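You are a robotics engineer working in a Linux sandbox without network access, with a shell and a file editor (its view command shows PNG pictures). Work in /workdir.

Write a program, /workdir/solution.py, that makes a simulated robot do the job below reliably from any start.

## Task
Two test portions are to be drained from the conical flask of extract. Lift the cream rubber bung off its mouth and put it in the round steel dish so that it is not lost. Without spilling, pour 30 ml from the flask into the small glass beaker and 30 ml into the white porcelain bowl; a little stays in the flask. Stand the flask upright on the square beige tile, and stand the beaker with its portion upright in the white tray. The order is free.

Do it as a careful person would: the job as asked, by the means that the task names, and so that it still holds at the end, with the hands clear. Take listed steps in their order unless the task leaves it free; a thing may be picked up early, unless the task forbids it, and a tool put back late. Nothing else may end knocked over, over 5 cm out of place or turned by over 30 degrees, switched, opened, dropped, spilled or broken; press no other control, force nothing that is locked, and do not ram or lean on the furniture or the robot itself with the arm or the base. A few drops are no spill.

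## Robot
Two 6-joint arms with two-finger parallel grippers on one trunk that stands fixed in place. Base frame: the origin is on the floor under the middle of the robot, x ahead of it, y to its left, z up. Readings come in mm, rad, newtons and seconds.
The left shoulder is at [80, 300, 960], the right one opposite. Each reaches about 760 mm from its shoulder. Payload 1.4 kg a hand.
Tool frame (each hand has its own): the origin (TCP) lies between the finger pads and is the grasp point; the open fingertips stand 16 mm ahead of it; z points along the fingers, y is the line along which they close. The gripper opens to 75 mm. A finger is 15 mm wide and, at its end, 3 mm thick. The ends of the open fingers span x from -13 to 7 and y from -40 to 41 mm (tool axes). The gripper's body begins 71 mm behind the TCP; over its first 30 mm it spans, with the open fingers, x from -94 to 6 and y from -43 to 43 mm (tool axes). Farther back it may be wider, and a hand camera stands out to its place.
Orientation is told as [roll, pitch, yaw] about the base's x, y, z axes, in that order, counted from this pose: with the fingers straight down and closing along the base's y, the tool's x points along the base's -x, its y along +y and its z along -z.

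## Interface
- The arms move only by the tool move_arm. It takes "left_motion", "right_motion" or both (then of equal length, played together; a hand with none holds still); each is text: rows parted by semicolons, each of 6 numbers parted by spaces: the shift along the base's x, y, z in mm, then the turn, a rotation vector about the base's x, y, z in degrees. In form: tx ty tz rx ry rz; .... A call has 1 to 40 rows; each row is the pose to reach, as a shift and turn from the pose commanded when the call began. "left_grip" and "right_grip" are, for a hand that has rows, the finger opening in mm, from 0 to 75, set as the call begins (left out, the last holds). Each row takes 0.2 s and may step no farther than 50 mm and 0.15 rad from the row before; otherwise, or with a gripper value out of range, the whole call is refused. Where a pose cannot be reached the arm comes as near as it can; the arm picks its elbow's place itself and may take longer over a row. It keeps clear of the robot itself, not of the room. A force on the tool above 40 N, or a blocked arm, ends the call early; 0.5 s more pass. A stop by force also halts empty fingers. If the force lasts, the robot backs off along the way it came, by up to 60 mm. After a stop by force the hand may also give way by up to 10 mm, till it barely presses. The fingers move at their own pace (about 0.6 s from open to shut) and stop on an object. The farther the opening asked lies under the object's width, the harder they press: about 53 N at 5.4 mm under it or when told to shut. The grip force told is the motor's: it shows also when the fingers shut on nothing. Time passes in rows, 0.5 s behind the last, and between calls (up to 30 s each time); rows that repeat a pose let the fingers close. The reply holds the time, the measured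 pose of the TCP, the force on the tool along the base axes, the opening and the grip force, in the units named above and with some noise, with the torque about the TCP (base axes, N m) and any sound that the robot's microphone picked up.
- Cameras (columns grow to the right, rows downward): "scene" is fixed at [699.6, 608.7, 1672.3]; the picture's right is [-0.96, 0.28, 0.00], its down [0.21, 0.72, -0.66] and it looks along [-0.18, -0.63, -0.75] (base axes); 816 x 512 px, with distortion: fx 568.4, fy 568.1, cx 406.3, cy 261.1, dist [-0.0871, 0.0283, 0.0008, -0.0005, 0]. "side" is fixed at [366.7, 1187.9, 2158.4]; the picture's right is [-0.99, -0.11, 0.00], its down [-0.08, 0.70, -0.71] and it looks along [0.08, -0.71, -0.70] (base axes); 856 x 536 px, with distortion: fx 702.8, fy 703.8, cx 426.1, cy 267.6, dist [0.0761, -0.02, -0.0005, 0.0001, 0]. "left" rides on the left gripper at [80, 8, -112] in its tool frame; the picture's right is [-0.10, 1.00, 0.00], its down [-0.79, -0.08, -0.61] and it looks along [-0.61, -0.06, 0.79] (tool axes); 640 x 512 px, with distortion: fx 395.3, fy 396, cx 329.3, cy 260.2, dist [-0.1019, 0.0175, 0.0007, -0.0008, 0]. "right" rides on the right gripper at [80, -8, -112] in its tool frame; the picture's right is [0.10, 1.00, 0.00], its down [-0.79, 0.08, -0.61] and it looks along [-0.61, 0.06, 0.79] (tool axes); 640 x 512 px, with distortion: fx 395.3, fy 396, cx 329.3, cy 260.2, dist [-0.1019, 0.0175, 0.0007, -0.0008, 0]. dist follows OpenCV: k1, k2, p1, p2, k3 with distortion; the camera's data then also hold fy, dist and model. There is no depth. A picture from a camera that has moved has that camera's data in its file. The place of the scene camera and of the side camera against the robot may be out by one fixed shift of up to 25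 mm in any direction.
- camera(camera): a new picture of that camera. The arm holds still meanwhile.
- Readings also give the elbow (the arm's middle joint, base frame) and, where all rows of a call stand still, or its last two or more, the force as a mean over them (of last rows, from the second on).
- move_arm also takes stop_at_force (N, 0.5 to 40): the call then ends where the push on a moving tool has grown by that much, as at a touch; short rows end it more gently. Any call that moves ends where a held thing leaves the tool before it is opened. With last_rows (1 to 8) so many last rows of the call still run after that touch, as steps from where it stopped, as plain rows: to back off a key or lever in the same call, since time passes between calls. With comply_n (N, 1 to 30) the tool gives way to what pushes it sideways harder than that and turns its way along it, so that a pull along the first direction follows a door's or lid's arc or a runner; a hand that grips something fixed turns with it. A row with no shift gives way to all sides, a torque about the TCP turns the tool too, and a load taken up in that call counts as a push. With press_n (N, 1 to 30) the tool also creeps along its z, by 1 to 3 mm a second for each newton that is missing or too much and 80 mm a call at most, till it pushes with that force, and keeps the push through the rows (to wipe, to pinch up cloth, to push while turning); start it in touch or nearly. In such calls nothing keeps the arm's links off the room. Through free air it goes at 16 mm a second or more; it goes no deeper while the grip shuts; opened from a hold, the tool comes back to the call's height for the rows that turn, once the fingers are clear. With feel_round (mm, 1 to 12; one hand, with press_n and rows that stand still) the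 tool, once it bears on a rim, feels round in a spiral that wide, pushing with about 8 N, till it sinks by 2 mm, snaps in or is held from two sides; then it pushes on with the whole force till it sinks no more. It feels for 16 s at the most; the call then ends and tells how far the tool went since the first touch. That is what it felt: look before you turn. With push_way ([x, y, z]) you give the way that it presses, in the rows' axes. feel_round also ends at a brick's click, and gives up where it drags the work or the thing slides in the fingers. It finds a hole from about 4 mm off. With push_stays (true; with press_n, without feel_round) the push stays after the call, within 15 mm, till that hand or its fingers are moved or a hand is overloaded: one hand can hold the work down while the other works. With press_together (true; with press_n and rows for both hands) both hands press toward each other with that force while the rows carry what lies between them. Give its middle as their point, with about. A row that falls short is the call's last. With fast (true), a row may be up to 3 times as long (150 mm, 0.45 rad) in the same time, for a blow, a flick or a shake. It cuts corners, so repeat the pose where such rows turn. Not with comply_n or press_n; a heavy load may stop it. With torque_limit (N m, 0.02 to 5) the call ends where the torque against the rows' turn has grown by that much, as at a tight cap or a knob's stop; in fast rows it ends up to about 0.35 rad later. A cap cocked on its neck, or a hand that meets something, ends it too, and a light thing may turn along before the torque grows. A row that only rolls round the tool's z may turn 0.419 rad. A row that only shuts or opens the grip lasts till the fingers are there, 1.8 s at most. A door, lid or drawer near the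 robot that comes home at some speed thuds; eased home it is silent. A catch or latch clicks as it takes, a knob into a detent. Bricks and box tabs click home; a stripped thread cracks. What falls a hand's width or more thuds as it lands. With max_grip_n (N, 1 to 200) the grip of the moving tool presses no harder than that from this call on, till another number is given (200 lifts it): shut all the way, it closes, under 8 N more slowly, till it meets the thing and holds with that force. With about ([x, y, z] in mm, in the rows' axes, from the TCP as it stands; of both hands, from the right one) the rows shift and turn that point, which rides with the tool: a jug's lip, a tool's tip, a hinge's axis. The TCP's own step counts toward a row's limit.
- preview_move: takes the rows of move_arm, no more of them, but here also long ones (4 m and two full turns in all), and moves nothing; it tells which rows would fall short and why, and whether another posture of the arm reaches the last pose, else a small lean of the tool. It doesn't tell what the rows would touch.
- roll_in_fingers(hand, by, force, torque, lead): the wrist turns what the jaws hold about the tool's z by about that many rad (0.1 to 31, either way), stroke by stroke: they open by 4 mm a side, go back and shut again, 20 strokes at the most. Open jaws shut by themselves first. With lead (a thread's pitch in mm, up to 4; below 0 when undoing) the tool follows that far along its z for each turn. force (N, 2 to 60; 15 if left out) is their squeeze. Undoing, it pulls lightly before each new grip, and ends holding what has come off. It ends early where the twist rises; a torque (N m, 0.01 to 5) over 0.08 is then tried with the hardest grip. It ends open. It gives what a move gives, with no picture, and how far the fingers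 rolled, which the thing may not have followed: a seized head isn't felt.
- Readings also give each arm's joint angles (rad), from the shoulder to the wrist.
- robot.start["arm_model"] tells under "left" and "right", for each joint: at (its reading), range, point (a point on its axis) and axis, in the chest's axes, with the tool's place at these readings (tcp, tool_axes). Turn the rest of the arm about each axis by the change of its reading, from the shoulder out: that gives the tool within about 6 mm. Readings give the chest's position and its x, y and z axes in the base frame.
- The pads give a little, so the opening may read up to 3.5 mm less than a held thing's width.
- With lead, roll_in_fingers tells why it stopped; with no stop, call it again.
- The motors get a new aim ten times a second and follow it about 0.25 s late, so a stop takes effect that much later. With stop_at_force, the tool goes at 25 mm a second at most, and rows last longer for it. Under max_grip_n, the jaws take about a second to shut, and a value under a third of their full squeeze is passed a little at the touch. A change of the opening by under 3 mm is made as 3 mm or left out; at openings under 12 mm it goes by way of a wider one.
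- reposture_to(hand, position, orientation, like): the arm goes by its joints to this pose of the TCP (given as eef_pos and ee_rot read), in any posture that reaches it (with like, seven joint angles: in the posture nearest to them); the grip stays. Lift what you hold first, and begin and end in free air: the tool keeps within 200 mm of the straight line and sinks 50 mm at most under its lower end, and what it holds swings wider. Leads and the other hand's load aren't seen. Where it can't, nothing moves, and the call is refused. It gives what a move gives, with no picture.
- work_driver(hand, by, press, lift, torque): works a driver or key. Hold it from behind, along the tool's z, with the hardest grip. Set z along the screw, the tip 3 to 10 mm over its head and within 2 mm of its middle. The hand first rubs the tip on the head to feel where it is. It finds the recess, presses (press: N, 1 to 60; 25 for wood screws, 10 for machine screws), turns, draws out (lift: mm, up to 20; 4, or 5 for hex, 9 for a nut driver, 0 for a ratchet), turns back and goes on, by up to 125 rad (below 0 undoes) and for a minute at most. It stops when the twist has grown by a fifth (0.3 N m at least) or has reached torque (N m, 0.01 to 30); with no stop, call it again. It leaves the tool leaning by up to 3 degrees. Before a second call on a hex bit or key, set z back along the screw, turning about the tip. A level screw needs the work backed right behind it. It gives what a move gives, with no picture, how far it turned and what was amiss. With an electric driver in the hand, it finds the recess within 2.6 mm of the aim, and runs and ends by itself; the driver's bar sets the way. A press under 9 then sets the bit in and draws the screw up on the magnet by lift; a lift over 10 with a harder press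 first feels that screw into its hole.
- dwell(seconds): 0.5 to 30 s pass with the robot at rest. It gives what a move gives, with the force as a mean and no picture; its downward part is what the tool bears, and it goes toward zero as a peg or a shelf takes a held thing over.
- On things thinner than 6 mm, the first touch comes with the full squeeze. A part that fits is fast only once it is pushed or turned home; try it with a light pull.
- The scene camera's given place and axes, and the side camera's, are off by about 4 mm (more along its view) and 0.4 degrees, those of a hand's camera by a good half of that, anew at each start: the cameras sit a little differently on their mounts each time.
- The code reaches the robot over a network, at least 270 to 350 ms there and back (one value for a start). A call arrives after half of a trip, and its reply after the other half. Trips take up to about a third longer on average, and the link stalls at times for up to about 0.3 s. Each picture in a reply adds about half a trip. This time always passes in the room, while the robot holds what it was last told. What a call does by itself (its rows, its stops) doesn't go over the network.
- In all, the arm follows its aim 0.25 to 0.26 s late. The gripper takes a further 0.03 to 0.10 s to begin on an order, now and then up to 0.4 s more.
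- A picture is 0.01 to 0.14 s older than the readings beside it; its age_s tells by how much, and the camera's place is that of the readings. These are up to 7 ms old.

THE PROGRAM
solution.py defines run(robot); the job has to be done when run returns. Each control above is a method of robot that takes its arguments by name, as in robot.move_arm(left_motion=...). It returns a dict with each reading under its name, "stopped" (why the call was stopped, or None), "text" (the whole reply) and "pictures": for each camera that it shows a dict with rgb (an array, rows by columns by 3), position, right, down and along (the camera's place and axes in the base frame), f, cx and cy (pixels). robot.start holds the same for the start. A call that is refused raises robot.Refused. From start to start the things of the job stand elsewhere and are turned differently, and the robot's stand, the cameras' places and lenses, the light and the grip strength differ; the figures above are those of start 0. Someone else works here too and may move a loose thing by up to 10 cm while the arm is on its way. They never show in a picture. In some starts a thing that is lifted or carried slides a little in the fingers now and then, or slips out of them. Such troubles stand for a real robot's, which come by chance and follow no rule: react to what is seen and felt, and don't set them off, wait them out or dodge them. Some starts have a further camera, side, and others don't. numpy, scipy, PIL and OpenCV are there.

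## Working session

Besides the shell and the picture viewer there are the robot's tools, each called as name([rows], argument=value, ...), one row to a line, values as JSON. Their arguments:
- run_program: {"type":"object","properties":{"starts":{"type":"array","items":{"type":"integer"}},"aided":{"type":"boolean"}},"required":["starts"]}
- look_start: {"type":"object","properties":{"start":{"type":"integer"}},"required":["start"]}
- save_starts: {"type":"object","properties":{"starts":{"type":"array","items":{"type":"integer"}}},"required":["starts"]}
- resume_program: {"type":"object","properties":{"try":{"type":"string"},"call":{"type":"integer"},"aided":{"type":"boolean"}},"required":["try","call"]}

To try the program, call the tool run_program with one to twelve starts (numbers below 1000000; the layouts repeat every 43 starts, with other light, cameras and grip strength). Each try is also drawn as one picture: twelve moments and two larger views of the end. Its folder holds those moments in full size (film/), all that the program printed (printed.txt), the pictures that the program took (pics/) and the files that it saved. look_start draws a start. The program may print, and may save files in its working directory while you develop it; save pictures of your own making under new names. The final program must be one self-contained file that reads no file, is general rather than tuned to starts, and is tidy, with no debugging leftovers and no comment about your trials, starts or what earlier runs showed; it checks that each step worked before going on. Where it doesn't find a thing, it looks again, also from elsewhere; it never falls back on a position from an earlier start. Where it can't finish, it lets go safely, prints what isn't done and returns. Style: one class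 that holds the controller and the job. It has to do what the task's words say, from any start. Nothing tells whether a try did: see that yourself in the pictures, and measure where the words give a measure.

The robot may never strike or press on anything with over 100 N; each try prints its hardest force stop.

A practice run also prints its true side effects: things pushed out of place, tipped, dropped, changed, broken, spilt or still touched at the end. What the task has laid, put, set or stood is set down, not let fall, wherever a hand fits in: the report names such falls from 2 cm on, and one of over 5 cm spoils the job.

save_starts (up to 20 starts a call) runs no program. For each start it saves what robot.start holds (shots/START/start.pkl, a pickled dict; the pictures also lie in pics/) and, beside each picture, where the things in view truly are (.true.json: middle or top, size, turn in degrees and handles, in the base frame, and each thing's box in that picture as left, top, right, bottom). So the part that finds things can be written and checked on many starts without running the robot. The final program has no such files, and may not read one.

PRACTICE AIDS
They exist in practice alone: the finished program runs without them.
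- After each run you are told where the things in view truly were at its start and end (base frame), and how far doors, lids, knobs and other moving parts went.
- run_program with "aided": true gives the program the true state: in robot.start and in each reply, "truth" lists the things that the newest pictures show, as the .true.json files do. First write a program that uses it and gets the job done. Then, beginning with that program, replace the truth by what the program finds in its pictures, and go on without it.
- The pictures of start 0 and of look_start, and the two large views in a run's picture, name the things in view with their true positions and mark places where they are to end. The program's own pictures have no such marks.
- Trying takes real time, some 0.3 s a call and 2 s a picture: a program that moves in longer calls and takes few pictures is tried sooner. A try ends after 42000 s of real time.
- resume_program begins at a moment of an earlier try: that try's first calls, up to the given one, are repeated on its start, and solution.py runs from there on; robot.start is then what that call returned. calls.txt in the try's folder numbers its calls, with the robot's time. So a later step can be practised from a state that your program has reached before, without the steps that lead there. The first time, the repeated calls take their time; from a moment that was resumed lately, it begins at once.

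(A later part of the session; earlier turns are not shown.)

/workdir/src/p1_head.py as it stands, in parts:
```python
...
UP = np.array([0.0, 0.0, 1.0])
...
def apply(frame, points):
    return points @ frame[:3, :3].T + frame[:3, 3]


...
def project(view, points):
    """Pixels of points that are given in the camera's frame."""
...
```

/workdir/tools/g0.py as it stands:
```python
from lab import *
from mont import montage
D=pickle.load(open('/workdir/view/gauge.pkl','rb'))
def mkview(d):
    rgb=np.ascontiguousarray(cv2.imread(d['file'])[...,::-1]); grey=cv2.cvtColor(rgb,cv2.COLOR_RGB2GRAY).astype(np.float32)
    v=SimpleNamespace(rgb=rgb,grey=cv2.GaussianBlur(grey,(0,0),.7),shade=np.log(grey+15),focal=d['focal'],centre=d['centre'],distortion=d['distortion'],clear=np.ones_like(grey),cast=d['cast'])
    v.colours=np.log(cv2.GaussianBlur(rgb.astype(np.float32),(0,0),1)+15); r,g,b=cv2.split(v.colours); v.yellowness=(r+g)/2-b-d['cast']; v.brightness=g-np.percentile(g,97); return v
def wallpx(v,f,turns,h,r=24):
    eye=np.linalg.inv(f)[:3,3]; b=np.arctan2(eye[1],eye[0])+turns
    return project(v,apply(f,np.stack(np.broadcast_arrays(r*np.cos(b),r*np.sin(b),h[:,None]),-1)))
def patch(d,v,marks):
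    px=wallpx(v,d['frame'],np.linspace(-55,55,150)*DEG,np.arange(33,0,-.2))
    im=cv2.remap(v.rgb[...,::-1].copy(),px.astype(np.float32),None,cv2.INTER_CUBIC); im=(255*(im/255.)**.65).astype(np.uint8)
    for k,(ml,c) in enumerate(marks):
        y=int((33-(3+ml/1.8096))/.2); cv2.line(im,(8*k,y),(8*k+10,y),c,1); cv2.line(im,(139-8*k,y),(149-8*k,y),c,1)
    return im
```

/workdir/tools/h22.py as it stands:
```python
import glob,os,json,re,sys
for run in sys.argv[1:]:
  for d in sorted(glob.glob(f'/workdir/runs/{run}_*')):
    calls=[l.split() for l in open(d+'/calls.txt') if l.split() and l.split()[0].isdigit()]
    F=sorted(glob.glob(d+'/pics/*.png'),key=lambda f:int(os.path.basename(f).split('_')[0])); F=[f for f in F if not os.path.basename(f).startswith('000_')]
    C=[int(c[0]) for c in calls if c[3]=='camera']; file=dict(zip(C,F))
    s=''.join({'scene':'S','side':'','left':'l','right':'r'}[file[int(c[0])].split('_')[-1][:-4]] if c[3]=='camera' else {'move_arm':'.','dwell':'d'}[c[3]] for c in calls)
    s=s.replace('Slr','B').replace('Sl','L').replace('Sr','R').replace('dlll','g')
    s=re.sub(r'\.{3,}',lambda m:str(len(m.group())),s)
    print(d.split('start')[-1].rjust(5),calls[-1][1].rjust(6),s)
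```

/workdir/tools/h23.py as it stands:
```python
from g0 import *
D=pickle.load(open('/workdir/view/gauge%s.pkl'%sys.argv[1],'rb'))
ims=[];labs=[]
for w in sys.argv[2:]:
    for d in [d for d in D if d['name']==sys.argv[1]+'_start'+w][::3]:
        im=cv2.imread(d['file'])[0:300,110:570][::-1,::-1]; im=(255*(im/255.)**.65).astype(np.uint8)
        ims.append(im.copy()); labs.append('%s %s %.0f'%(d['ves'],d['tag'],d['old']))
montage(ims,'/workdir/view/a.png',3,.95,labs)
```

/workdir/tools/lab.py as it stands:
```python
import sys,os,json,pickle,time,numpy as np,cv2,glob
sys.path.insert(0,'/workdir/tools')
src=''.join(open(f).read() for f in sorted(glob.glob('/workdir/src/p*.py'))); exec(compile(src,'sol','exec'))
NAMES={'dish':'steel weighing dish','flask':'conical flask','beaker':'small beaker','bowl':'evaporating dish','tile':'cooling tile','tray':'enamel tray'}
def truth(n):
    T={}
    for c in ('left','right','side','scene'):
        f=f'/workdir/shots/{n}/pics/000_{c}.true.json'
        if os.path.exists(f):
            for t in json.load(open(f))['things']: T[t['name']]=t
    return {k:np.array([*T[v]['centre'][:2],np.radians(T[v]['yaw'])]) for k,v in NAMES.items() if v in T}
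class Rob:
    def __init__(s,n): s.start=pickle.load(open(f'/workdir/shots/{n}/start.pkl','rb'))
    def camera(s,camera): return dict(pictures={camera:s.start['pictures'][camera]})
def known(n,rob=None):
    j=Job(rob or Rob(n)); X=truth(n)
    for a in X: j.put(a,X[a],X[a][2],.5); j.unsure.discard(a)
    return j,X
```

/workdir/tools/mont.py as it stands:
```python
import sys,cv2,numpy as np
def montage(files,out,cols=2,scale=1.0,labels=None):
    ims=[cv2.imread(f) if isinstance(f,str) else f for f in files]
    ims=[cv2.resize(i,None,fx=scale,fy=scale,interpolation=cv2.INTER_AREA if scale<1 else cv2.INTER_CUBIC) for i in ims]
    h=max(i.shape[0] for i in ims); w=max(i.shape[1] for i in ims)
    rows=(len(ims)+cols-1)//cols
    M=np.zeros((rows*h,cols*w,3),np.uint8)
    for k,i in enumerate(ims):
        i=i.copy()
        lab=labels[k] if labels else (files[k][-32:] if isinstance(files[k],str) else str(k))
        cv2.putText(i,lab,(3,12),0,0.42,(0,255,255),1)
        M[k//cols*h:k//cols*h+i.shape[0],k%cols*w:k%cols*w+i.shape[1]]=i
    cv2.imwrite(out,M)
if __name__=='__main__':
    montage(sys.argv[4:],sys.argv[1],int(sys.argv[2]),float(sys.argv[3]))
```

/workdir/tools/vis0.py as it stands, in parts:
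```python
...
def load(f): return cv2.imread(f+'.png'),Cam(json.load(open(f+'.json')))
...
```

run_program(starts=[27276,80285,74954,7755,72551,72713,39253,65978,3707,88352,74679,3501], aided=false)

```text
start 27276: the program ran to its end; ended at 383 s after 226 calls; force stops 0; side effects: none; picture: runs/033_start27276/film.png
truly, at the start (base frame, mm): rubber bung middle [690.0, 24.0, 939.0], turned -64.0 degrees; steel weighing dish middle [566.0, -187.0, 805.0], turned -18.0 degrees; conical flask middle [691.0, 23.0, 857.0], turned -64.0 degrees; small beaker middle [558.0, 113.0, 824.0], turned -129.0 degrees; evaporating dish middle [552.0, 2.0, 805.0], turned -114.0 degrees; cooling tile middle [755.0, -153.0, 794.0], turned 133.0 degrees; enamel tray middle [700.0, 270.0, 799.0], turned 0.0 degrees; moisture analyser power switch middle [726.0, 440.0, 833.0], turned to -0.0 degrees (shut 0.0, open 24.0); moisture analyser stop key middle [747.0, 445.0, 865.0], slid to -0.0 (shut 0.0, open 3.0); moisture analyser start key middle [770.0, 445.0, 865.0], slid to -0.0 (shut 0.0, open 3.0); weighing left drawer middle [675.0, 377.0, 576.0], slid to 0.0 (shut 0.0, open 360.0)
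truly, at the end (base frame, mm): rubber bung middle [563.0, -188.0, 805.0], turned -78.0 degrees; steel weighing dish middle [567.0, -187.0, 805.0], turned -19.0 degrees; conical flask middle [755.0, -157.0, 869.0], turned -78.0 degrees; small beaker middle [702.0, 274.0, 828.0], turned -112.0 degrees; evaporating dish middle [552.0, 2.0, 805.0], turned -114.0 degrees; cooling tile middle [755.0, -153.0, 794.0], turned 133.0 degrees; enamel tray middle [700.0, 270.0, 799.0], turned 0.0 degrees
truly, parts that move: moisture analyser power switch turns from 0 (shut) to 24 (open) degrees: -0 at the start, -0 to -0 on the way, -0 at the end; moisture analyser stop key slides from 0 (shut) to 3 (open) mm: -0 at the start, -0 to -0 on the way, -0 at the end; moisture analyser start key slides from 0 (shut) to 3 (open) mm: -0 at the start, -0 to -0 on the way, -0 at the end; weighing left drawer slides from 0 (shut) to 360 (open) mm: 0 at the start, 0 to 0 on the way, 0 at the end; weighing right drawer slides from 0 (shut) to 360 (open) mm: 0 at the start, 0 to 0 on the way, 0 at the end; moisture analyser lid turns from 0 (shut) to 85 (open) degrees: -0 at the start, -0 to -0 on the way, -0 at the end
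not done: the bowl holds 36 ml

start 80285: the program ran to its end; ended at 400 s after 233 calls; force stops 0; side effects: none; picture: runs/033_start80285/film.png
truly, at the start (base frame, mm): rubber bung middle [666.0, -67.0, 939.0], turned 3.0 degrees; steel weighing dish middle [536.0, -323.0, 805.0], turned -40.0 degrees; conical flask middle [667.0, -67.0, 857.0], turned 3.0 degrees; small beaker middle [520.0, 9.0, 824.0], turned -1.0 degrees; evaporating dish middle [502.0, -114.0, 805.0], turned -102.0 degrees; cooling tile middle [694.0, -246.0, 794.0], turned 178.0 degrees; enamel tray middle [726.0, 135.0, 799.0], turned 87.0 degrees; moisture analyser power switch middle [676.0, 340.0, 833.0], turned to -0.0 degrees (shut 0.0, open 24.0); moisture analyser stop key middle [697.0, 345.0, 865.0], slid to -0.0 (shut 0.0, open 3.0); moisture analyser start key middle [720.0, 345.0, 865.0], slid to -0.0 (shut 0.0, open 3.0); weighing left drawer middle [625.0, 277.0, 576.0], slid to 0.0 (shut 0.0, open 360.0); field soil clod middle [581.0, 650.0, 801.0], turned 10.0 degrees; moisture tin middle [580.0, 650.0, 802.0], turned -90.0 degrees; weighing right drawer middle [625.0, -118.0, 576.0], slid to 0.0 (shut 0.0, open 360.0)
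truly, at the end (base frame, mm): rubber bung middle [532.0, -322.0, 805.0], turned -22.0 degrees; steel weighing dish middle [537.0, -323.0, 805.0], turned -40.0 degrees; conical flask middle [692.0, -248.0, 869.0], turned -12.0 degrees; small beaker middle [716.0, 136.0, 828.0], turned 18.0 degrees; evaporating dish middle [502.0, -114.0, 805.0], turned -102.0 degrees; cooling tile middle [694.0, -246.0, 794.0], turned 178.0 degrees; enamel tray middle [726.0, 135.0, 799.0], turned 87.0 degrees; moisture analyser power switch middle [676.0, 340.0, 833.0], turned to -0.0 degrees (shut 0.0, open 24.0); moisture analyser stop key middle [697.0, 345.0, 865.0], slid to -0.0 (shut 0.0, open 3.0); moisture analyser start key middle [720.0, 345.0, 865.0], slid to -0.0 (shut 0.0, open 3.0)
truly, parts that move: moisture analyser power switch turns from 0 (shut) to 24 (open) degrees: -0 at the start, -0 to -0 on the way, -0 at the end; moisture analyser stop key slides from 0 (shut) to 3 (open) mm: -0 at the start, -0 to -0 on the way, -0 at the end; moisture analyser start key slides from 0 (shut) to 3 (open) mm: -0 at the start, -0 to -0 on the way, -0 at the end; weighing left drawer slides from 0 (shut) to 360 (open) mm: 0 at the start, 0 to 0 on the way, 0 at the end; weighing right drawer slides from 0 (shut) to 360 (open) mm: 0 at the start, 0 to 0 on the way, 0 at the end; moisture analyser lid turns from 0 (shut) to 85 (open) degrees: -0 at the start, -0 to -0 on the way, -0 at the end
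done, with 30 ml in the beaker and 32 ml in the bowl

start 74954: the program ran to its end; ended at 533 s after 313 calls; force stops 0; side effects: none; picture: runs/033_start74954/film.png
truly, at the start (base frame, mm): rubber bung middle [721.0, 31.0, 939.0], turned 97.0 degrees; steel weighing dish middle [557.0, -89.0, 805.0], turned -82.0 degrees; conical flask middle [721.0, 32.0, 857.0], turned 97.0 degrees; small beaker middle [658.0, 121.0, 824.0], turned 10.0 degrees; evaporating dish middle [532.0, 24.0, 805.0], turned -175.0 degrees; cooling tile middle [729.0, -187.0, 794.0], turned 156.0 degrees; enamel tray middle [709.0, 286.0, 799.0], turned -177.0 degrees; moisture analyser power switch middle [726.0, 440.0, 833.0], turned to -0.0 degrees (shut 0.0, open 24.0); moisture analyser stop key middle [747.0, 445.0, 865.0], slid to -0.0 (shut 0.0, open 3.0); moisture analyser start key middle [770.0, 445.0, 865.0], slid to -0.0 (shut 0.0, open 3.0); weighing left drawer middle [675.0, 377.0, 576.0], slid to 0.0 (shut 0.0, open 360.0)
truly, at the end (base frame, mm): rubber bung middle [552.0, -87.0, 805.0], turned 81.0 degrees; steel weighing dish middle [558.0, -90.0, 805.0], turned -82.0 degrees; conical flask middle [731.0, -189.0, 869.0], turned 50.0 degrees; small beaker middle [677.0, 284.0, 828.0], turned 25.0 degrees; evaporating dish middle [532.0, 24.0, 805.0], turned -175.0 degrees; cooling tile middle [729.0, -187.0, 794.0], turned 156.0 degrees; enamel tray middle [709.0, 286.0, 799.0], turned -177.0 degrees
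truly, parts that move: moisture analyser power switch turns from 0 (shut) to 24 (open) degrees: -0 at the start, -0 to -0 on the way, -0 at the end; moisture analyser stop key slides from 0 (shut) to 3 (open) mm: -0 at the start, -0 to -0 on the way, -0 at the end; moisture analyser start key slides from 0 (shut) to 3 (open) mm: -0 at the start, -0 to -0 on the way, -0 at the end; weighing left drawer slides from 0 (shut) to 360 (open) mm: 0 at the start, 0 to 0 on the way, 0 at the end; weighing right drawer slides from 0 (shut) to 360 (open) mm: 0 at the start, 0 to 0 on the way, 0 at the end; moisture analyser lid turns from 0 (shut) to 85 (open) degrees: -0 at the start, -0 to -0 on the way, -0 at the end
done, with 29 ml in the beaker and 30 ml in the bowl

start 7755: the program ran to its end; ended at 386 s after 242 calls; force stops 0; side effects: none; picture: runs/033_start7755/film.png
truly, at the start (base frame, mm): rubber bung middle [690.0, 70.0, 939.0], turned -40.0 degrees; steel weighing dish middle [481.0, -187.0, 805.0], turned 154.0 degrees; conical flask middle [691.0, 69.0, 857.0], turned -40.0 degrees; small beaker middle [540.0, 133.0, 824.0], turned 97.0 degrees; evaporating dish middle [496.0, 11.0, 805.0], turned -68.0 degrees; cooling tile middle [668.0, -137.0, 794.0], turned -142.0 degrees; enamel tray middle [650.0, 270.0, 799.0], turned 0.0 degrees; moisture analyser power switch middle [676.0, 440.0, 833.0], turned to -0.0 degrees (shut 0.0, open 24.0); moisture analyser stop key middle [697.0, 445.0, 865.0], slid to -0.0 (shut 0.0, open 3.0); moisture analyser start key middle [720.0, 445.0, 865.0], slid to -0.0 (shut 0.0, open 3.0); weighing left drawer middle [625.0, 377.0, 576.0], slid to 0.0 (shut 0.0, open 360.0)
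truly, at the end (base frame, mm): rubber bung middle [471.0, -190.0, 805.0], turned -55.0 degrees; steel weighing dish middle [480.0, -188.0, 805.0], turned 154.0 degrees; conical flask middle [669.0, -141.0, 869.0], turned -56.0 degrees; small beaker middle [651.0, 274.0, 828.0], turned 114.0 degrees; evaporating dish middle [496.0, 11.0, 805.0], turned -68.0 degrees; cooling tile middle [668.0, -137.0, 794.0], turned -142.0 degrees; enamel tray middle [650.0, 270.0, 799.0], turned 0.0 degrees; moisture analyser power switch middle [676.0, 440.0, 833.0], turned to -0.0 degrees (shut 0.0, open 24.0); moisture analyser stop key middle [697.0, 445.0, 865.0], slid to -0.0 (shut 0.0, open 3.0)
truly, parts that move: moisture analyser power switch turns from 0 (shut) to 24 (open) degrees: -0 at the start, -0 to -0 on the way, -0 at the end; moisture analyser stop key slides from 0 (shut) to 3 (open) mm: -0 at the start, -0 to -0 on the way, -0 at the end; moisture analyser start key slides from 0 (shut) to 3 (open) mm: -0 at the start, -0 to -0 on the way, -0 at the end; weighing left drawer slides from 0 (shut) to 360 (open) mm: 0 at the start, 0 to 0 on the way, 0 at the end; weighing right drawer slides from 0 (shut) to 360 (open) mm: 0 at the start, 0 to 0 on the way, 0 at the end; moisture analyser lid turns from 0 (shut) to 85 (open) degrees: -0 at the start, -0 to -0 on the way, -0 at the end
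done, with 30 ml in the beaker and 30 ml in the bowl

start 72551: the program ran to its end; ended at 355 s after 222 calls; force stops 0; side effects: none; picture: runs/033_start72551/film.png
truly, at the start (base frame, mm): rubber bung middle [719.0, -12.0, 939.0], turned 121.0 degrees; steel weighing dish middle [495.0, -141.0, 805.0], turned 29.0 degrees; conical flask middle [718.0, -11.0, 857.0], turned 121.0 degrees; small beaker middle [490.0, 69.0, 824.0], turned -93.0 degrees; evaporating dish middle [510.0, -30.0, 805.0], turned 0.0 degrees; cooling tile middle [672.0, -194.0, 794.0], turned 173.0 degrees; enamel tray middle [558.0, 302.0, 799.0], turned 99.0 degrees; moisture analyser power switch middle [676.0, 390.0, 833.0], turned to -0.0 degrees (shut 0.0, open 24.0); moisture analyser stop key middle [697.0, 395.0, 865.0], slid to -0.0 (shut 0.0, open 3.0); moisture analyser start key middle [720.0, 395.0, 865.0], slid to -0.0 (shut 0.0, open 3.0); weighing left drawer middle [625.0, 327.0, 576.0], slid to 0.0 (shut 0.0, open 360.0); weighing right drawer middle [625.0, -68.0, 576.0], slid to 0.0 (shut 0.0, open 360.0)
truly, at the end (base frame, mm): rubber bung middle [486.0, -138.0, 805.0], turned 118.0 degrees; steel weighing dish middle [495.0, -140.0, 805.0], turned 31.0 degrees; conical flask middle [673.0, -201.0, 869.0], turned 99.0 degrees; small beaker middle [557.0, 299.0, 828.0], turned -68.0 degrees; evaporating dish middle [510.0, -30.0, 805.0], turned 0.0 degrees; cooling tile middle [672.0, -194.0, 794.0], turned 173.0 degrees; enamel tray middle [558.0, 302.0, 799.0], turned 99.0 degrees; moisture analyser power switch middle [676.0, 390.0, 833.0], turned to -0.0 degrees (shut 0.0, open 24.0); moisture analyser stop key middle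 [697.0, 395.0, 865.0], slid to -0.0 (shut 0.0, open 3.0); moisture analyser start key middle [720.0, 395.0, 865.0], slid to -0.0 (shut 0.0, open 3.0)
truly, parts that move: moisture analyser power switch turns from 0 (shut) to 24 (open) degrees: -0 at the start, -0 to -0 on the way, -0 at the end; moisture analyser stop key slides from 0 (shut) to 3 (open) mm: -0 at the start, -0 to -0 on the way, -0 at the end; moisture analyser start key slides from 0 (shut) to 3 (open) mm: -0 at the start, -0 to -0 on the way, -0 at the end; weighing left drawer slides from 0 (shut) to 360 (open) mm: 0 at the start, 0 to 0 on the way, 0 at the end; weighing right drawer slides from 0 (shut) to 360 (open) mm: 0 at the start, 0 to 0 on the way, 0 at the end; moisture analyser lid turns from 0 (shut) to 85 (open) degrees: -0 at the start, -0 to -0 on the way, -0 at the end
done, with 30 ml in the beaker and 32 ml in the bowl

start 72713: the program ran to its end; ended at 415 s after 254 calls; force stops 0; side effects: none; picture: runs/033_start72713/film.png
truly, at the start (base frame, mm): rubber bung middle [719.0, -63.0, 939.0], turned -20.0 degrees; steel weighing dish middle [492.0, -269.0, 805.0], turned 89.0 degrees; conical flask middle [720.0, -63.0, 857.0], turned -20.0 degrees; small beaker middle [580.0, 75.0, 824.0], turned -83.0 degrees; evaporating dish middle [509.0, -52.0, 805.0], turned -70.0 degrees; cooling tile middle [693.0, -253.0, 794.0], turned -158.0 degrees; enamel tray middle [714.0, 233.0, 799.0], turned -174.0 degrees; moisture analyser power switch middle [676.0, 390.0, 833.0], turned to -0.0 degrees (shut 0.0, open 24.0); moisture analyser stop key middle [697.0, 395.0, 865.0], slid to -0.0 (shut 0.0, open 3.0); moisture analyser start key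 middle [720.0, 395.0, 865.0], slid to -0.0 (shut 0.0, open 3.0); weighing left drawer middle [625.0, 327.0, 576.0], slid to 0.0 (shut 0.0, open 360.0); weighing right drawer middle [625.0, -68.0, 576.0], slid to 0.0 (shut 0.0, open 360.0)
truly, at the end (base frame, mm): rubber bung middle [489.0, -268.0, 805.0], turned -39.0 degrees; steel weighing dish middle [493.0, -269.0, 805.0], turned 89.0 degrees; conical flask middle [694.0, -253.0, 869.0], turned -49.0 degrees; small beaker middle [714.0, 232.0, 828.0], turned -65.0 degrees; evaporating dish middle [509.0, -52.0, 805.0], turned -70.0 degrees; cooling tile middle [693.0, -253.0, 794.0], turned -158.0 degrees; enamel tray middle [714.0, 233.0, 799.0], turned -174.0 degrees; moisture analyser power switch middle [676.0, 390.0, 833.0], turned to -0.0 degrees (shut 0.0, open 24.0); moisture analyser stop key middle [697.0, 395.0, 865.0], slid to -0.0 (shut 0.0, open 3.0); moisture analyser start key middle [720.0, 395.0, 865.0], slid to -0.0 (shut 0.0, open 3.0)
truly, parts that move: moisture analyser power switch turns from 0 (shut) to 24 (open) degrees: -0 at the start, -0 to -0 on the way, -0 at the end; moisture analyser stop key slides from 0 (shut) to 3 (open) mm: -0 at the start, -0 to -0 on the way, -0 at the end; moisture analyser start key slides from 0 (shut) to 3 (open) mm: -0 at the start, -0 to -0 on the way, -0 at the end; weighing left drawer slides from 0 (shut) to 360 (open) mm: 0 at the start, 0 to 0 on the way, 0 at the end; weighing right drawer slides from 0 (shut) to 360 (open) mm: 0 at the start, 0 to 0 on the way, 0 at the end; moisture analyser lid turns from 0 (shut) to 85 (open) degrees: -0 at the start, -0 to -0 on the way, -0 at the end
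done, with 30 ml in the beaker and 30 ml in the bowl

start 39253: the program ran to its end; ended at 391 s after 236 calls; force stops 0; side effects: none; picture: runs/033_start39253/film.png
truly, at the start (base frame, mm): rubber bung middle [651.0, -52.0, 939.0], turned 4.0 degrees; steel weighing dish middle [482.0, -278.0, 805.0], turned -9.0 degrees; conical flask middle [652.0, -52.0, 857.0], turned 4.0 degrees; small beaker middle [509.0, -32.0, 824.0], turned -2.0 degrees; evaporating dish middle [486.0, -141.0, 805.0], turned -50.0 degrees; cooling tile middle [707.0, -243.0, 794.0], turned -52.0 degrees; enamel tray middle [728.0, 136.0, 799.0], turned 90.0 degrees; moisture analyser power switch middle [676.0, 340.0, 833.0], turned to -0.0 degrees (shut 0.0, open 24.0); moisture analyser stop key middle [697.0, 345.0, 865.0], slid to -0.0 (shut 0.0, open 3.0); moisture analyser start key middle [720.0, 345.0, 865.0], slid to -0.0 (shut 0.0, open 3.0); weighing left drawer middle [625.0, 277.0, 576.0], slid to 0.0 (shut 0.0, open 360.0); weighing right drawer middle [625.0, -118.0, 576.0], slid to 0.0 (shut 0.0, open 360.0)
truly, at the end (base frame, mm): rubber bung middle [470.0, -280.0, 805.0], turned -17.0 degrees; steel weighing dish middle [482.0, -279.0, 805.0], turned -9.0 degrees; conical flask middle [711.0, -243.0, 869.0], turned -14.0 degrees; small beaker middle [702.0, 175.0, 828.0], turned 23.0 degrees; evaporating dish middle [486.0, -141.0, 805.0], turned -50.0 degrees; cooling tile middle [707.0, -243.0, 794.0], turned -52.0 degrees; enamel tray middle [728.0, 136.0, 799.0], turned 90.0 degrees; moisture analyser power switch middle [676.0, 340.0, 833.0], turned to -0.0 degrees (shut 0.0, open 24.0); moisture analyser stop key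 middle [697.0, 345.0, 865.0], slid to -0.0 (shut 0.0, open 3.0); moisture analyser start key middle [720.0, 345.0, 865.0], slid to -0.0 (shut 0.0, open 3.0)
truly, parts that move: moisture analyser power switch turns from 0 (shut) to 24 (open) degrees: -0 at the start, -0 to -0 on the way, -0 at the end; moisture analyser stop key slides from 0 (shut) to 3 (open) mm: -0 at the start, -0 to -0 on the way, -0 at the end; moisture analyser start key slides from 0 (shut) to 3 (open) mm: -0 at the start, -0 to -0 on the way, -0 at the end; weighing left drawer slides from 0 (shut) to 360 (open) mm: 0 at the start, 0 to 0 on the way, 0 at the end; weighing right drawer slides from 0 (shut) to 360 (open) mm: 0 at the start, 0 to 0 on the way, 0 at the end; moisture analyser lid turns from 0 (shut) to 85 (open) degrees: -0 at the start, -0 to -0 on the way, -0 at the end
done, with 30 ml in the beaker and 31 ml in the bowl

start 65978: the program ran to its end; ended at 491 s after 287 calls; force stops 0; side effects: spilled 5 ml or g; something was spilt; picture: runs/033_start65978/film.png
truly, at the start (base frame, mm): rubber bung middle [776.0, 0.0, 939.0], turned -171.0 degrees; steel weighing dish middle [532.0, -105.0, 805.0], turned -1.0 degrees; conical flask middle [775.0, 0.0, 857.0], turned -171.0 degrees; small beaker middle [680.0, 69.0, 824.0], turned 8.0 degrees; evaporating dish middle [545.0, 19.0, 805.0], turned -45.0 degrees; cooling tile middle [712.0, -205.0, 794.0], turned -132.0 degrees; enamel tray middle [725.0, 275.0, 799.0], turned 6.0 degrees; moisture analyser power switch middle [726.0, 440.0, 833.0], turned to -0.0 degrees (shut 0.0, open 24.0); moisture analyser stop key middle [747.0, 445.0, 865.0], slid to -0.0 (shut 0.0, open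 3.0); moisture analyser start key middle [770.0, 445.0, 865.0], slid to -0.0 (shut 0.0, open 3.0); weighing left drawer middle [675.0, 377.0, 576.0], slid to 0.0 (shut 0.0, open 360.0)
truly, at the end (base frame, mm): rubber bung middle [528.0, -107.0, 805.0], turned -121.0 degrees; steel weighing dish middle [532.0, -105.0, 805.0], turned -1.0 degrees; conical flask middle [716.0, -206.0, 869.0], turned 173.0 degrees; small beaker middle [724.0, 276.0, 828.0], turned 27.0 degrees; evaporating dish middle [545.0, 19.0, 805.0], turned -45.0 degrees; cooling tile middle [712.0, -205.0, 794.0], turned -132.0 degrees; enamel tray middle [725.0, 275.0, 799.0], turned 6.0 degrees
truly, parts that move: moisture analyser power switch turns from 0 (shut) to 24 (open) degrees: -0 at the start, -0 to -0 on the way, -0 at the end; moisture analyser stop key slides from 0 (shut) to 3 (open) mm: -0 at the start, -0 to -0 on the way, -0 at the end; moisture analyser start key slides from 0 (shut) to 3 (open) mm: -0 at the start, -0 to -0 on the way, -0 at the end; weighing left drawer slides from 0 (shut) to 360 (open) mm: 0 at the start, 0 to 0 on the way, 0 at the end; weighing right drawer slides from 0 (shut) to 360 (open) mm: 0 at the start, 0 to 0 on the way, 0 at the end; moisture analyser lid turns from 0 (shut) to 85 (open) degrees: -0 at the start, -0 to -0 on the way, -0 at the end
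done, with 30 ml in the beaker and 29 ml in the bowl

start 3707: the program ran to its end; ended at 407 s after 230 calls; force stops 0; side effects: none; picture: runs/033_start3707/film.png
truly, at the start (base frame, mm): rubber bung middle [698.0, 53.0, 939.0], turned -168.0 degrees; steel weighing dish middle [481.0, -177.0, 805.0], turned 0.0 degrees; conical flask middle [697.0, 53.0, 857.0], turned -168.0 degrees; small beaker middle [500.0, 82.0, 824.0], turned 159.0 degrees; evaporating dish middle [483.0, -51.0, 805.0], turned 142.0 degrees; cooling tile middle [655.0, -112.0, 794.0], turned -76.0 degrees; enamel tray middle [637.0, 225.0, 799.0], turned 180.0 degrees; moisture analyser power switch middle [676.0, 390.0, 833.0], turned to -0.0 degrees (shut 0.0, open 24.0); moisture analyser stop key middle [697.0, 395.0, 865.0], slid to -0.0 (shut 0.0, open 3.0); moisture analyser start key middle [720.0, 395.0, 865.0], slid to -0.0 (shut 0.0, open 3.0); weighing left drawer middle [625.0, 327.0, 576.0], slid to 0.0 (shut 0.0, open 360.0)
truly, at the end (base frame, mm): rubber bung middle [471.0, -183.0, 805.0], turned 177.0 degrees; steel weighing dish middle [481.0, -177.0, 805.0], turned 0.0 degrees; conical flask middle [655.0, -113.0, 869.0], turned -179.0 degrees; small beaker middle [640.0, 223.0, 828.0], turned 177.0 degrees; evaporating dish middle [483.0, -51.0, 805.0], turned 142.0 degrees; cooling tile middle [655.0, -112.0, 794.0], turned -76.0 degrees; enamel tray middle [637.0, 225.0, 799.0], turned 180.0 degrees; moisture analyser power switch middle [676.0, 390.0, 833.0], turned to -0.0 degrees (shut 0.0, open 24.0); moisture analyser stop key middle [697.0, 395.0, 865.0], slid to -0.0 (shut 0.0, open 3.0); moisture analyser start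 key middle [720.0, 395.0, 865.0], slid to -0.0 (shut 0.0, open 3.0)
truly, parts that move: moisture analyser power switch turns from 0 (shut) to 24 (open) degrees: -0 at the start, -0 to -0 on the way, -0 at the end; moisture analyser stop key slides from 0 (shut) to 3 (open) mm: -0 at the start, -0 to -0 on the way, -0 at the end; moisture analyser start key slides from 0 (shut) to 3 (open) mm: -0 at the start, -0 to -0 on the way, -0 at the end; weighing left drawer slides from 0 (shut) to 360 (open) mm: 0 at the start, 0 to 0 on the way, 0 at the end; weighing right drawer slides from 0 (shut) to 360 (open) mm: 0 at the start, 0 to 0 on the way, 0 at the end; moisture analyser lid turns from 0 (shut) to 85 (open) degrees: -0 at the start, -0 to -0 on the way, -0 at the end
done, with 29 ml in the beaker and 30 ml in the bowl

start 88352: the program ran to its end; ended at 613 s after 364 calls; force stops 0; side effects: none; picture: runs/033_start88352/film.png
truly, at the start (base frame, mm): rubber bung middle [760.0, -5.0, 939.0], turned 67.0 degrees; steel weighing dish middle [505.0, -260.0, 805.0], turned 11.0 degrees; conical flask middle [761.0, -4.0, 857.0], turned 67.0 degrees; small beaker middle [552.0, 59.0, 824.0], turned -104.0 degrees; evaporating dish middle [480.0, -57.0, 805.0], turned -5.0 degrees; cooling tile middle [677.0, -178.0, 794.0], turned -75.0 degrees; enamel tray middle [528.0, 277.0, 799.0], turned -81.0 degrees; moisture analyser power switch middle [676.0, 390.0, 833.0], turned to -0.0 degrees (shut 0.0, open 24.0); moisture analyser stop key middle [697.0, 395.0, 865.0], slid to -0.0 (shut 0.0, open 3.0); moisture analyser start key middle [720.0, 395.0, 865.0], slid to -0.0 (shut 0.0, open 3.0); weighing left drawer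 middle [625.0, 327.0, 576.0], slid to 0.0 (shut 0.0, open 360.0); field soil clod middle [581.0, 700.0, 801.0], turned 10.0 degrees; moisture tin middle [580.0, 700.0, 802.0], turned -90.0 degrees
truly, at the end (base frame, mm): rubber bung middle [504.0, -262.0, 805.0], turned 50.0 degrees; steel weighing dish middle [506.0, -260.0, 805.0], turned 10.0 degrees; conical flask middle [676.0, -175.0, 869.0], turned 57.0 degrees; small beaker middle [542.0, 276.0, 828.0], turned -79.0 degrees; evaporating dish middle [480.0, -57.0, 805.0], turned -5.0 degrees; cooling tile middle [677.0, -178.0, 794.0], turned -75.0 degrees; enamel tray middle [528.0, 277.0, 799.0], turned -81.0 degrees; moisture analyser power switch middle [676.0, 390.0, 833.0], turned to -0.0 degrees (shut 0.0, open 24.0); moisture analyser stop key middle [697.0, 395.0, 865.0], slid to -0.0 (shut 0.0, open 3.0); moisture analyser start key middle [720.0, 395.0, 865.0], slid to -0.0 (shut 0.0, open 3.0)
truly, parts that move: moisture analyser power switch turns from 0 (shut) to 24 (open) degrees: -0 at the start, -0 to -0 on the way, -0 at the end; moisture analyser stop key slides from 0 (shut) to 3 (open) mm: -0 at the start, -0 to -0 on the way, -0 at the end; moisture analyser start key slides from 0 (shut) to 3 (open) mm: -0 at the start, -0 to -0 on the way, -0 at the end; weighing left drawer slides from 0 (shut) to 360 (open) mm: 0 at the start, 0 to 0 on the way, 0 at the end; weighing right drawer slides from 0 (shut) to 360 (open) mm: 0 at the start, 0 to 0 on the way, 0 at the end; moisture analyser lid turns from 0 (shut) to 85 (open) degrees: -0 at the start, -0 to -0 on the way, -0 at the end
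the flask slid in the fingers; taking it anew
not done: the beaker holds 0 ml

start 74679: the program ran to its end; ended at 465 s after 275 calls; force stops 0; side effects: none; picture: runs/033_start74679/film.png
truly, at the start (base frame, mm): rubber bung middle [733.0, 137.0, 939.0], turned -111.0 degrees; steel weighing dish middle [515.0, -14.0, 805.0], turned -75.0 degrees; conical flask middle [733.0, 136.0, 857.0], turned -111.0 degrees; small beaker middle [482.0, 289.0, 824.0], turned -32.0 degrees; evaporating dish middle [480.0, 179.0, 805.0], turned 103.0 degrees; cooling tile middle [707.0, -41.0, 794.0], turned -40.0 degrees; enamel tray middle [738.0, 390.0, 799.0], turned 2.0 degrees; moisture analyser power switch middle [676.0, 590.0, 833.0], turned to -0.0 degrees (shut 0.0, open 24.0); moisture analyser stop key middle [697.0, 595.0, 865.0], slid to -0.0 (shut 0.0, open 3.0); weighing right drawer middle [625.0, 132.0, 576.0], slid to 0.0 (shut 0.0, open 360.0); moisture analyser start key middle [720.0, 595.0, 865.0], slid to -0.0 (shut 0.0, open 3.0); weighing left drawer middle [625.0, 527.0, 576.0], slid to 0.0 (shut 0.0, open 360.0)
truly, at the end (base frame, mm): rubber bung middle [513.0, -7.0, 805.0], turned -132.0 degrees; steel weighing dish middle [519.0, -14.0, 805.0], turned -73.0 degrees; conical flask middle [705.0, -50.0, 869.0], turned -81.0 degrees; small beaker middle [705.0, 392.0, 828.0], turned -21.0 degrees; evaporating dish middle [480.0, 179.0, 805.0], turned 103.0 degrees; cooling tile middle [707.0, -41.0, 794.0], turned -40.0 degrees; enamel tray middle [738.0, 390.0, 799.0], turned 2.0 degrees
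truly, parts that move: moisture analyser power switch turns from 0 (shut) to 24 (open) degrees: -0 at the start, -0 to -0 on the way, -0 at the end; moisture analyser stop key slides from 0 (shut) to 3 (open) mm: -0 at the start, -0 to -0 on the way, -0 at the end; weighing right drawer slides from 0 (shut) to 360 (open) mm: 0 at the start, 0 to 0 on the way, 0 at the end; moisture analyser start key slides from 0 (shut) to 3 (open) mm: -0 at the start, -0 to -0 on the way, -0 at the end; weighing left drawer slides from 0 (shut) to 360 (open) mm: 0 at the start, 0 to 0 on the way, 0 at the end; moisture analyser lid turns from 0 (shut) to 85 (open) degrees: -0 at the start, -0 to -0 on the way, -0 at the end
done, with 28 ml in the beaker and 32 ml in the bowl

start 3501: the program ran to its end; ended at 693 s after 425 calls; force stops 0; side effects: none; picture: runs/033_start3501/film.png
truly, at the start (base frame, mm): rubber bung middle [676.0, 32.0, 939.0], turned -30.0 degrees; steel weighing dish middle [503.0, -188.0, 805.0], turned -99.0 degrees; conical flask middle [677.0, 31.0, 857.0], turned -30.0 degrees; small beaker middle [555.0, 165.0, 824.0], turned -180.0 degrees; evaporating dish middle [531.0, 29.0, 805.0], turned -20.0 degrees; cooling tile middle [711.0, -129.0, 794.0], turned -79.0 degrees; enamel tray middle [728.0, 240.0, 799.0], turned -87.0 degrees; moisture analyser power switch middle [676.0, 440.0, 833.0], turned to -0.0 degrees (shut 0.0, open 24.0); moisture analyser stop key middle [697.0, 445.0, 865.0], slid to -0.0 (shut 0.0, open 3.0); moisture analyser start key middle [720.0, 445.0, 865.0], slid to -0.0 (shut 0.0, open 3.0); weighing left drawer middle [625.0, 377.0, 576.0], slid to 0.0 (shut 0.0, open 360.0)
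truly, at the end (base frame, mm): rubber bung middle [498.0, -192.0, 805.0], turned -41.0 degrees; steel weighing dish middle [503.0, -189.0, 805.0], turned -100.0 degrees; conical flask middle [711.0, -128.0, 869.0], turned -52.0 degrees; small beaker middle [738.0, 205.0, 828.0], turned -117.0 degrees; evaporating dish middle [531.0, 29.0, 805.0], turned -20.0 degrees; cooling tile middle [711.0, -129.0, 794.0], turned -79.0 degrees; enamel tray middle [772.0, 170.0, 799.0], turned -87.0 degrees; moisture analyser power switch middle [676.0, 440.0, 833.0], turned to -0.0 degrees (shut 0.0, open 24.0); moisture analyser stop key middle [697.0, 445.0, 865.0], slid to -0.0 (shut 0.0, open 3.0); moisture analyser start key middle [720.0, 445.0, 865.0], slid to -0.0 (shut 0.0, open 3.0)
truly, parts that move: moisture analyser power switch turns from 0 (shut) to 24 (open) degrees: -0 at the start, -0 to -0 on the way, -0 at the end; moisture analyser stop key slides from 0 (shut) to 3 (open) mm: -0 at the start, -0 to -0 on the way, -0 at the end; moisture analyser start key slides from 0 (shut) to 3 (open) mm: -0 at the start, -0 to -0 on the way, -0 at the end; weighing left drawer slides from 0 (shut) to 360 (open) mm: 0 at the start, 0 to 0 on the way, 0 at the end; weighing right drawer slides from 0 (shut) to 360 (open) mm: 0 at the start, 0 to 0 on the way, 0 at the end; moisture analyser lid turns from 0 (shut) to 85 (open) degrees: -0 at the start, -0 to -0 on the way, -0 at the end
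the flask slipped out of the fingers; taking it anew
the beaker slid in the fingers; taking it anew
the beaker slid in the fingers; taking it anew
the beaker slipped out of the fingers; taking it anew
done, with 31 ml in the beaker and 34 ml in the bowl
```

save_starts(starts=[27276,80285,74954,7755,72551,72713,39253,65978,3707,88352,74679,3501])

```text
shots/27276: start.pkl, pics/000_scene.true.json, pics/000_right.true.json, pics/000_left.true.json, pics/000_side.true.json
shots/80285: start.pkl, pics/000_scene.true.json, pics/000_right.true.json, pics/000_left.true.json, pics/000_side.true.json
shots/74954: start.pkl, pics/000_scene.true.json, pics/000_right.true.json, pics/000_left.true.json, pics/000_side.true.json
shots/7755: start.pkl, pics/000_scene.true.json, pics/000_right.true.json, pics/000_left.true.json, pics/000_side.true.json
shots/72551: start.pkl, pics/000_scene.true.json, pics/000_right.true.json, pics/000_left.true.json, pics/000_side.true.json
shots/72713: start.pkl, pics/000_scene.true.json, pics/000_right.true.json, pics/000_left.true.json, pics/000_side.true.json
shots/39253: start.pkl, pics/000_scene.true.json, pics/000_right.true.json, pics/000_left.true.json, pics/000_side.true.json
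shots/65978: start.pkl, pics/000_scene.true.json, pics/000_right.true.json, pics/000_left.true.json, pics/000_side.true.json
shots/3707: start.pkl, pics/000_scene.true.json, pics/000_right.true.json, pics/000_left.true.json, pics/000_side.true.json
shots/88352: start.pkl, pics/000_scene.true.json, pics/000_right.true.json, pics/000_left.true.json, pics/000_side.true.json
shots/74679: start.pkl, pics/000_scene.true.json, pics/000_right.true.json, pics/000_left.true.json, pics/000_side.true.json
shots/3501: start.pkl, pics/000_scene.true.json, pics/000_right.true.json, pics/000_left.true.json, pics/000_side.true.json
```

```bash
cd /workdir; cp -r src tools/src_033; cp solution.py tools/solution_033.py; export OMP_NUM_THREADS=1 OPENBLAS_NUM_THREADS=1; python tools/h22.py 033; cd tools; timeout 500 python c6.py 033; python h23.py 033 65978
```

```text
27276  382.8 ..B.R.R.R.R3R.B.R7R.R.R.R.R4R.B.B.B.B.g.g.g.g..g..B.B.B.B.g.g.g.g.g..g..B.R4R..L.L.L.L3L.B.L5L.
 3501  692.5 ..B.R.R.R.R5B.R.R.R.R3R.B.R7R.R.R.R.R6R4R.R.R.R.R.R4R.B.B.B.B.g.g.g.g.g..g..B.B.B.B.g.g.g.g.g..g..B.R5R..L.L.L.L6LB.L5L.L.L.L.L6LB.L7L.L.L.L.L6LB.L6L.L.L.L.L.L3L.B.L7L.
 3707  406.7 ..B.R.R.R.R3R.B.R7R.R.R.R.R4R.B.B.B.B.g.g.g.g..g..B.B.B.B.g.g.g.g.g..g..B.R5R..L.L.L.L6L.B.L5L.
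39253  390.7 ..B.R.R.R.R3R.B.R8R.R.R.R.R4R.B.B.B.B.g.g.g.g.g..g..B.B.B.B.g.g.g.g.g..g..B.R6R..L.L.L.L3L.B.L7L.
65978  490.4 ..BB.R.R.R.R5R.B.R7R..R.R.R.R6R.B.R7R.R.R.R.R4R.B.B.B.B.g.g.g.g.g..g..B.B.B.B.g.g.g.g.g..g..B.R5R..L.L.L.L5L.B.L7L.
72551  355.1 ..B.R.R.R.R4R.B.R6R.R.R.R.R3R.B.B.B.B.g..g..B.B.B.B.g.g.g.g.g.g.g..g..B.R5R..L.L.L.L3L.B.L6L.
72713  414.7 ..B.R.R.R.R5B.R.R.R.R3R.B.R8R.R.R.R.R5R.B.B.B.B.g.g.g.g.g..g..B.B.B.B.g.g.g.g..g..B.R5R..L.L.L.L3L.B.L5L.
74679  465.1 ..B.L.L.L.L3L.B.L6L.B.L.L.L.L6L.B.L5L..R.R.R.R4R.B.B.B.B.g.g.g.g.g..g..B.B.B.B.g.g.g.g..g..B.R5R..L.L.L.L4L.B.L5L.
74954  532.8 ..B.R.R.R.R5B.R.R..L.L.L.L4L.B.L8L.B.L.L.L.L3L.B.L6L..R.R.R.R4R.B.B.B.B.g.g.g.g.g..g..B.B.B.B.g.g.g.g..g..B.R6R..L.L.L.L4L.B.L7L.
 7755  386.3 ..B.R.R.R.R6R.B.B.B.R7R.R.R.R.R6R.B.B.B.B.g.g.g.g..g..B.B.B.B.g.g.g.g.g..g..B.R5R..L.L.L.L3L.B.L5L.
80285  400.0 ..B.R.R.R.R6R.B.R6R.R.R.R.R3R.B.B.B.B.g.g.g.g.g..g..B.B.B.B.g.g.g.g.g..g..B.R5R..L.L.L.L3L.B.L5L.
88352  613.1 ..BB.R.R.R.R6R.B.R5R..R.R.R.R4R.B.R6R.R.R.R.R6R.B.B.B.B.g.g.g.g.g.g.g.g.g..gR..B.B.B3B.R5R..R.R.R.R6R.B.B.B.B.g.g.g.g.g..g..B.R5R..L.L.L.L3L.B.L5L.
27276 beaker d380 e38: 0 0 0 | 21 21 22 | 25 26 24 | 30 30 30 | R28 28 28 | 
27276 bowl d380 e41: 7 10 5 | 11 11 12 | 20 23 20 | 25 25 27 | 33 33 34 | R36 36 36 | 
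3501 beaker d345 e37: 0 0 0 | 17 18 18 | 23 23 22 | 29 29 30 | 32 32 32 | R31 31 31 | 
3501 bowl d349 e47: 0 6 0 | 5 4 5 | 15 13 15 | 23 25 25 | 31 32 32 | R34 34 34 | 
3707 beaker d348 e37: 0 0 0 | 18 18 17 | 23 24 24 | 30 30 30 | R29 29 29 | 
3707 bowl d320 e47: 0 0 0 | 3 5 3 | 11 11 10 | 19 20 19 | 30 28 28 | R30 30 31 | 
39253 beaker d379 e37: 0 0 0 | 0 18 17 | 26 26 24 | 29 29 29 | 31 31 31 | R30 30 30 | 
39253 bowl d345 e40: 0 0 0 | 8 6 5 | 20 14 17 | 23 27 26 | 28 34 34 | R31 31 31 | 
65978 beaker d386 e37: 0 0 0 | 17 0 0 | 24 28 28 | 29 29 29 | 30 30 30 | R29 30 30 | 
65978 bowl d322 e47: 0 0 0 | 9 5 0 | 11 11 12 | 20 21 23 | 29 28 26 | R30 29 29 | 
72551 beaker d353 e37: 32 31 31 | R30 30 30 | 
72551 bowl d351 e47: 0 0 0 | 0 0 0 | 0 0 0 | 5 10 7 | 12 13 14 | 21 31 22 | 31 30 29 | R31 32 32 | 
72713 beaker d355 e37: 0 0 0 | 20 21 20 | 26 26 27 | 26 26 26 | 30 30 31 | R30 30 30 | 
72713 bowl d382 e47: 13 1 7 | 16 15 14 | 22 24 25 | 31 29 31 | R30 30 30 | 
74679 beaker d295 e38: 0 0 0 | 14 0 0 | 24 22 21 | 26 27 27 | 30 30 30 | R28 28 28 | 
74679 bowl d325 e47: 9 3 8 | 10 10 10 | 19 19 20 | 31 31 32 | R31 32 31 | 
74954 beaker d381 e38: 0 0 0 | 0 14 15 | 22 24 23 | 24 24 24 | 30 30 30 | R29 29 29 | 
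74954 bowl d324 e47: 19 5 1 | 10 11 10 | 19 20 21 | 28 27 29 | R30 30 30 | 
7755 beaker d345 e33: 14 15 16 | 21 22 27 | 25 27 27 | 31 31 31 | R30 30 30 | 
7755 bowl d347 e47: 0 0 0 | 2 0 15 | 7 11 9 | 18 20 19 | 28 31 31 | R30 30 29 | 
80285 beaker d381 e37: 0 0 0 | 19 18 18 | 23 23 23 | 30 30 30 | 31 31 30 | R30 30 30 | 
80285 bowl d381 e35: 0 9 0 | 13 13 14 | 17 18 17 | 26 26 27 | 28 29 28 | R32 32 32 | 
88352 beaker d423 e38: 0 0 0 | 0 0 0 | 0 0 0 | 0 0 0 | 0 0 0 | 0 0 0 | 0 0 0 | 0 0 0 | 0 0 0 | R0 0 0 | 
88352 bowl d322 e47: 0 0 0 | 0 12 0 | 14 11 11 | 22 22 23 | 29 28 29 | R30 29 29 | 
```

View /workdir/view/a.png

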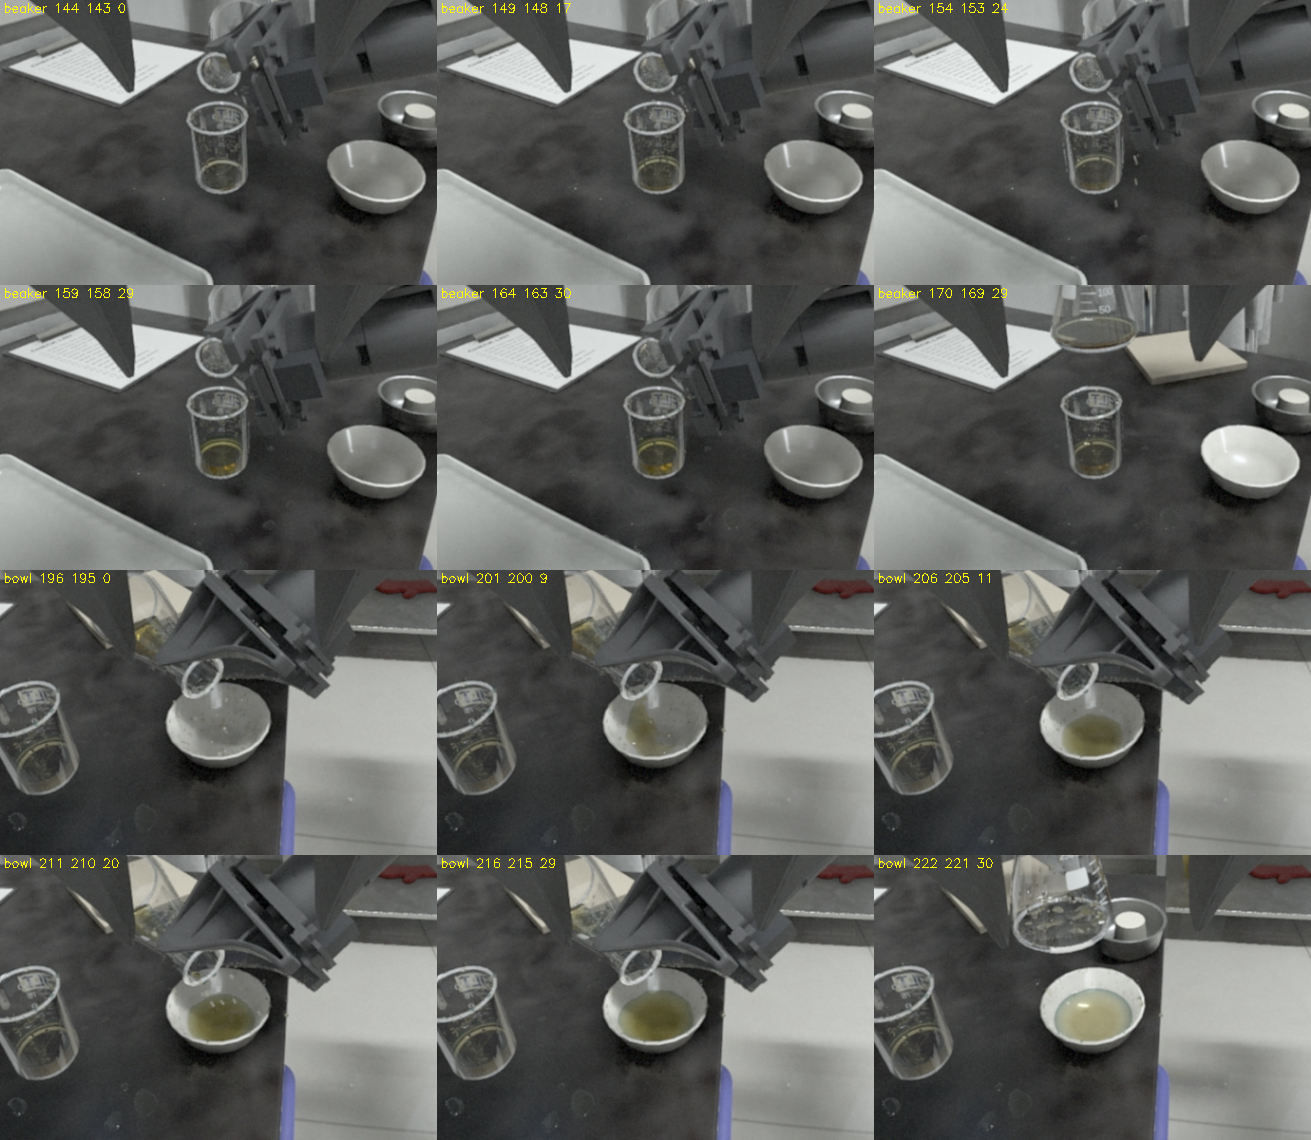

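```bash
cd /workdir/tools; export OMP_NUM_THREADS=1 OPENBLAS_NUM_THREADS=1; cat g0.py; cat > h24.py <<'E'
from g0 import *
D=pickle.load(open('/workdir/view/gauge%s.pkl'%sys.argv[1],'rb'))
ims=[];labs=[]
L=[d for d in D if d['name']==sys.argv[1]+'_start'+sys.argv[2] and d['ves']=='beaker']
a,b=map(int,sys.argv[3:5])
for d in L[a:b]:
    v=mkview(d); p=project(v,apply(d['frame'],UP*40)); im=v.rgb[...,::-1].copy()
    im=cv2.resize(cv2.getRectSubPix(im,(160,220),(float(p[0])-15,float(p[1]))),None,fx=2,fy=2,interpolation=cv2.INTER_CUBIC); im=(255*(im/255.)**.6).astype(np.uint8)
    ims.append(im[::-1,::-1].copy()); labs.append('%s %.0f'%(d['tag'],d['old']))
montage(ims,'/workdir/view/a.png',4,1,labs)
E
python h24.py 033 65978 0 12
```

```text
from lab import *
from mont import montage
D=pickle.load(open('/workdir/view/gauge.pkl','rb'))
def mkview(d):
    rgb=np.ascontiguousarray(cv2.imread(d['file'])[...,::-1]); grey=cv2.cvtColor(rgb,cv2.COLOR_RGB2GRAY).astype(np.float32)
    v=SimpleNamespace(rgb=rgb,grey=cv2.GaussianBlur(grey,(0,0),.7),shade=np.log(grey+15),focal=d['focal'],centre=d['centre'],distortion=d['distortion'],clear=np.ones_like(grey),cast=d['cast'])
    v.colours=np.log(cv2.GaussianBlur(rgb.astype(np.float32),(0,0),1)+15); r,g,b=cv2.split(v.colours); v.yellowness=(r+g)/2-b-d['cast']; v.brightness=g-np.percentile(g,97); return v
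def wallpx(v,f,turns,h,r=24):
    eye=np.linalg.inv(f)[:3,3]; b=np.arctan2(eye[1],eye[0])+turns
    return project(v,apply(f,np.stack(np.broadcast_arrays(r*np.cos(b),r*np.sin(b),h[:,None]),-1)))
def patch(d,v,marks):
    px=wallpx(v,d['frame'],np.linspace(-55,55,150)*DEG,np.arange(33,0,-.2))
    im=cv2.remap(v.rgb[...,::-1].copy(),px.astype(np.float32),None,cv2.INTER_CUBIC); im=(255*(im/255.)**.65).astype(np.uint8)
    for k,(ml,c) in enumerate(marks):
        y=int((33-(3+ml/1.8096))/.2); cv2.line(im,(8*k,y),(8*k+10,y),c,1); cv2.line(im,(139-8*k,y),(149-8*k,y),c,1)
    return im
```

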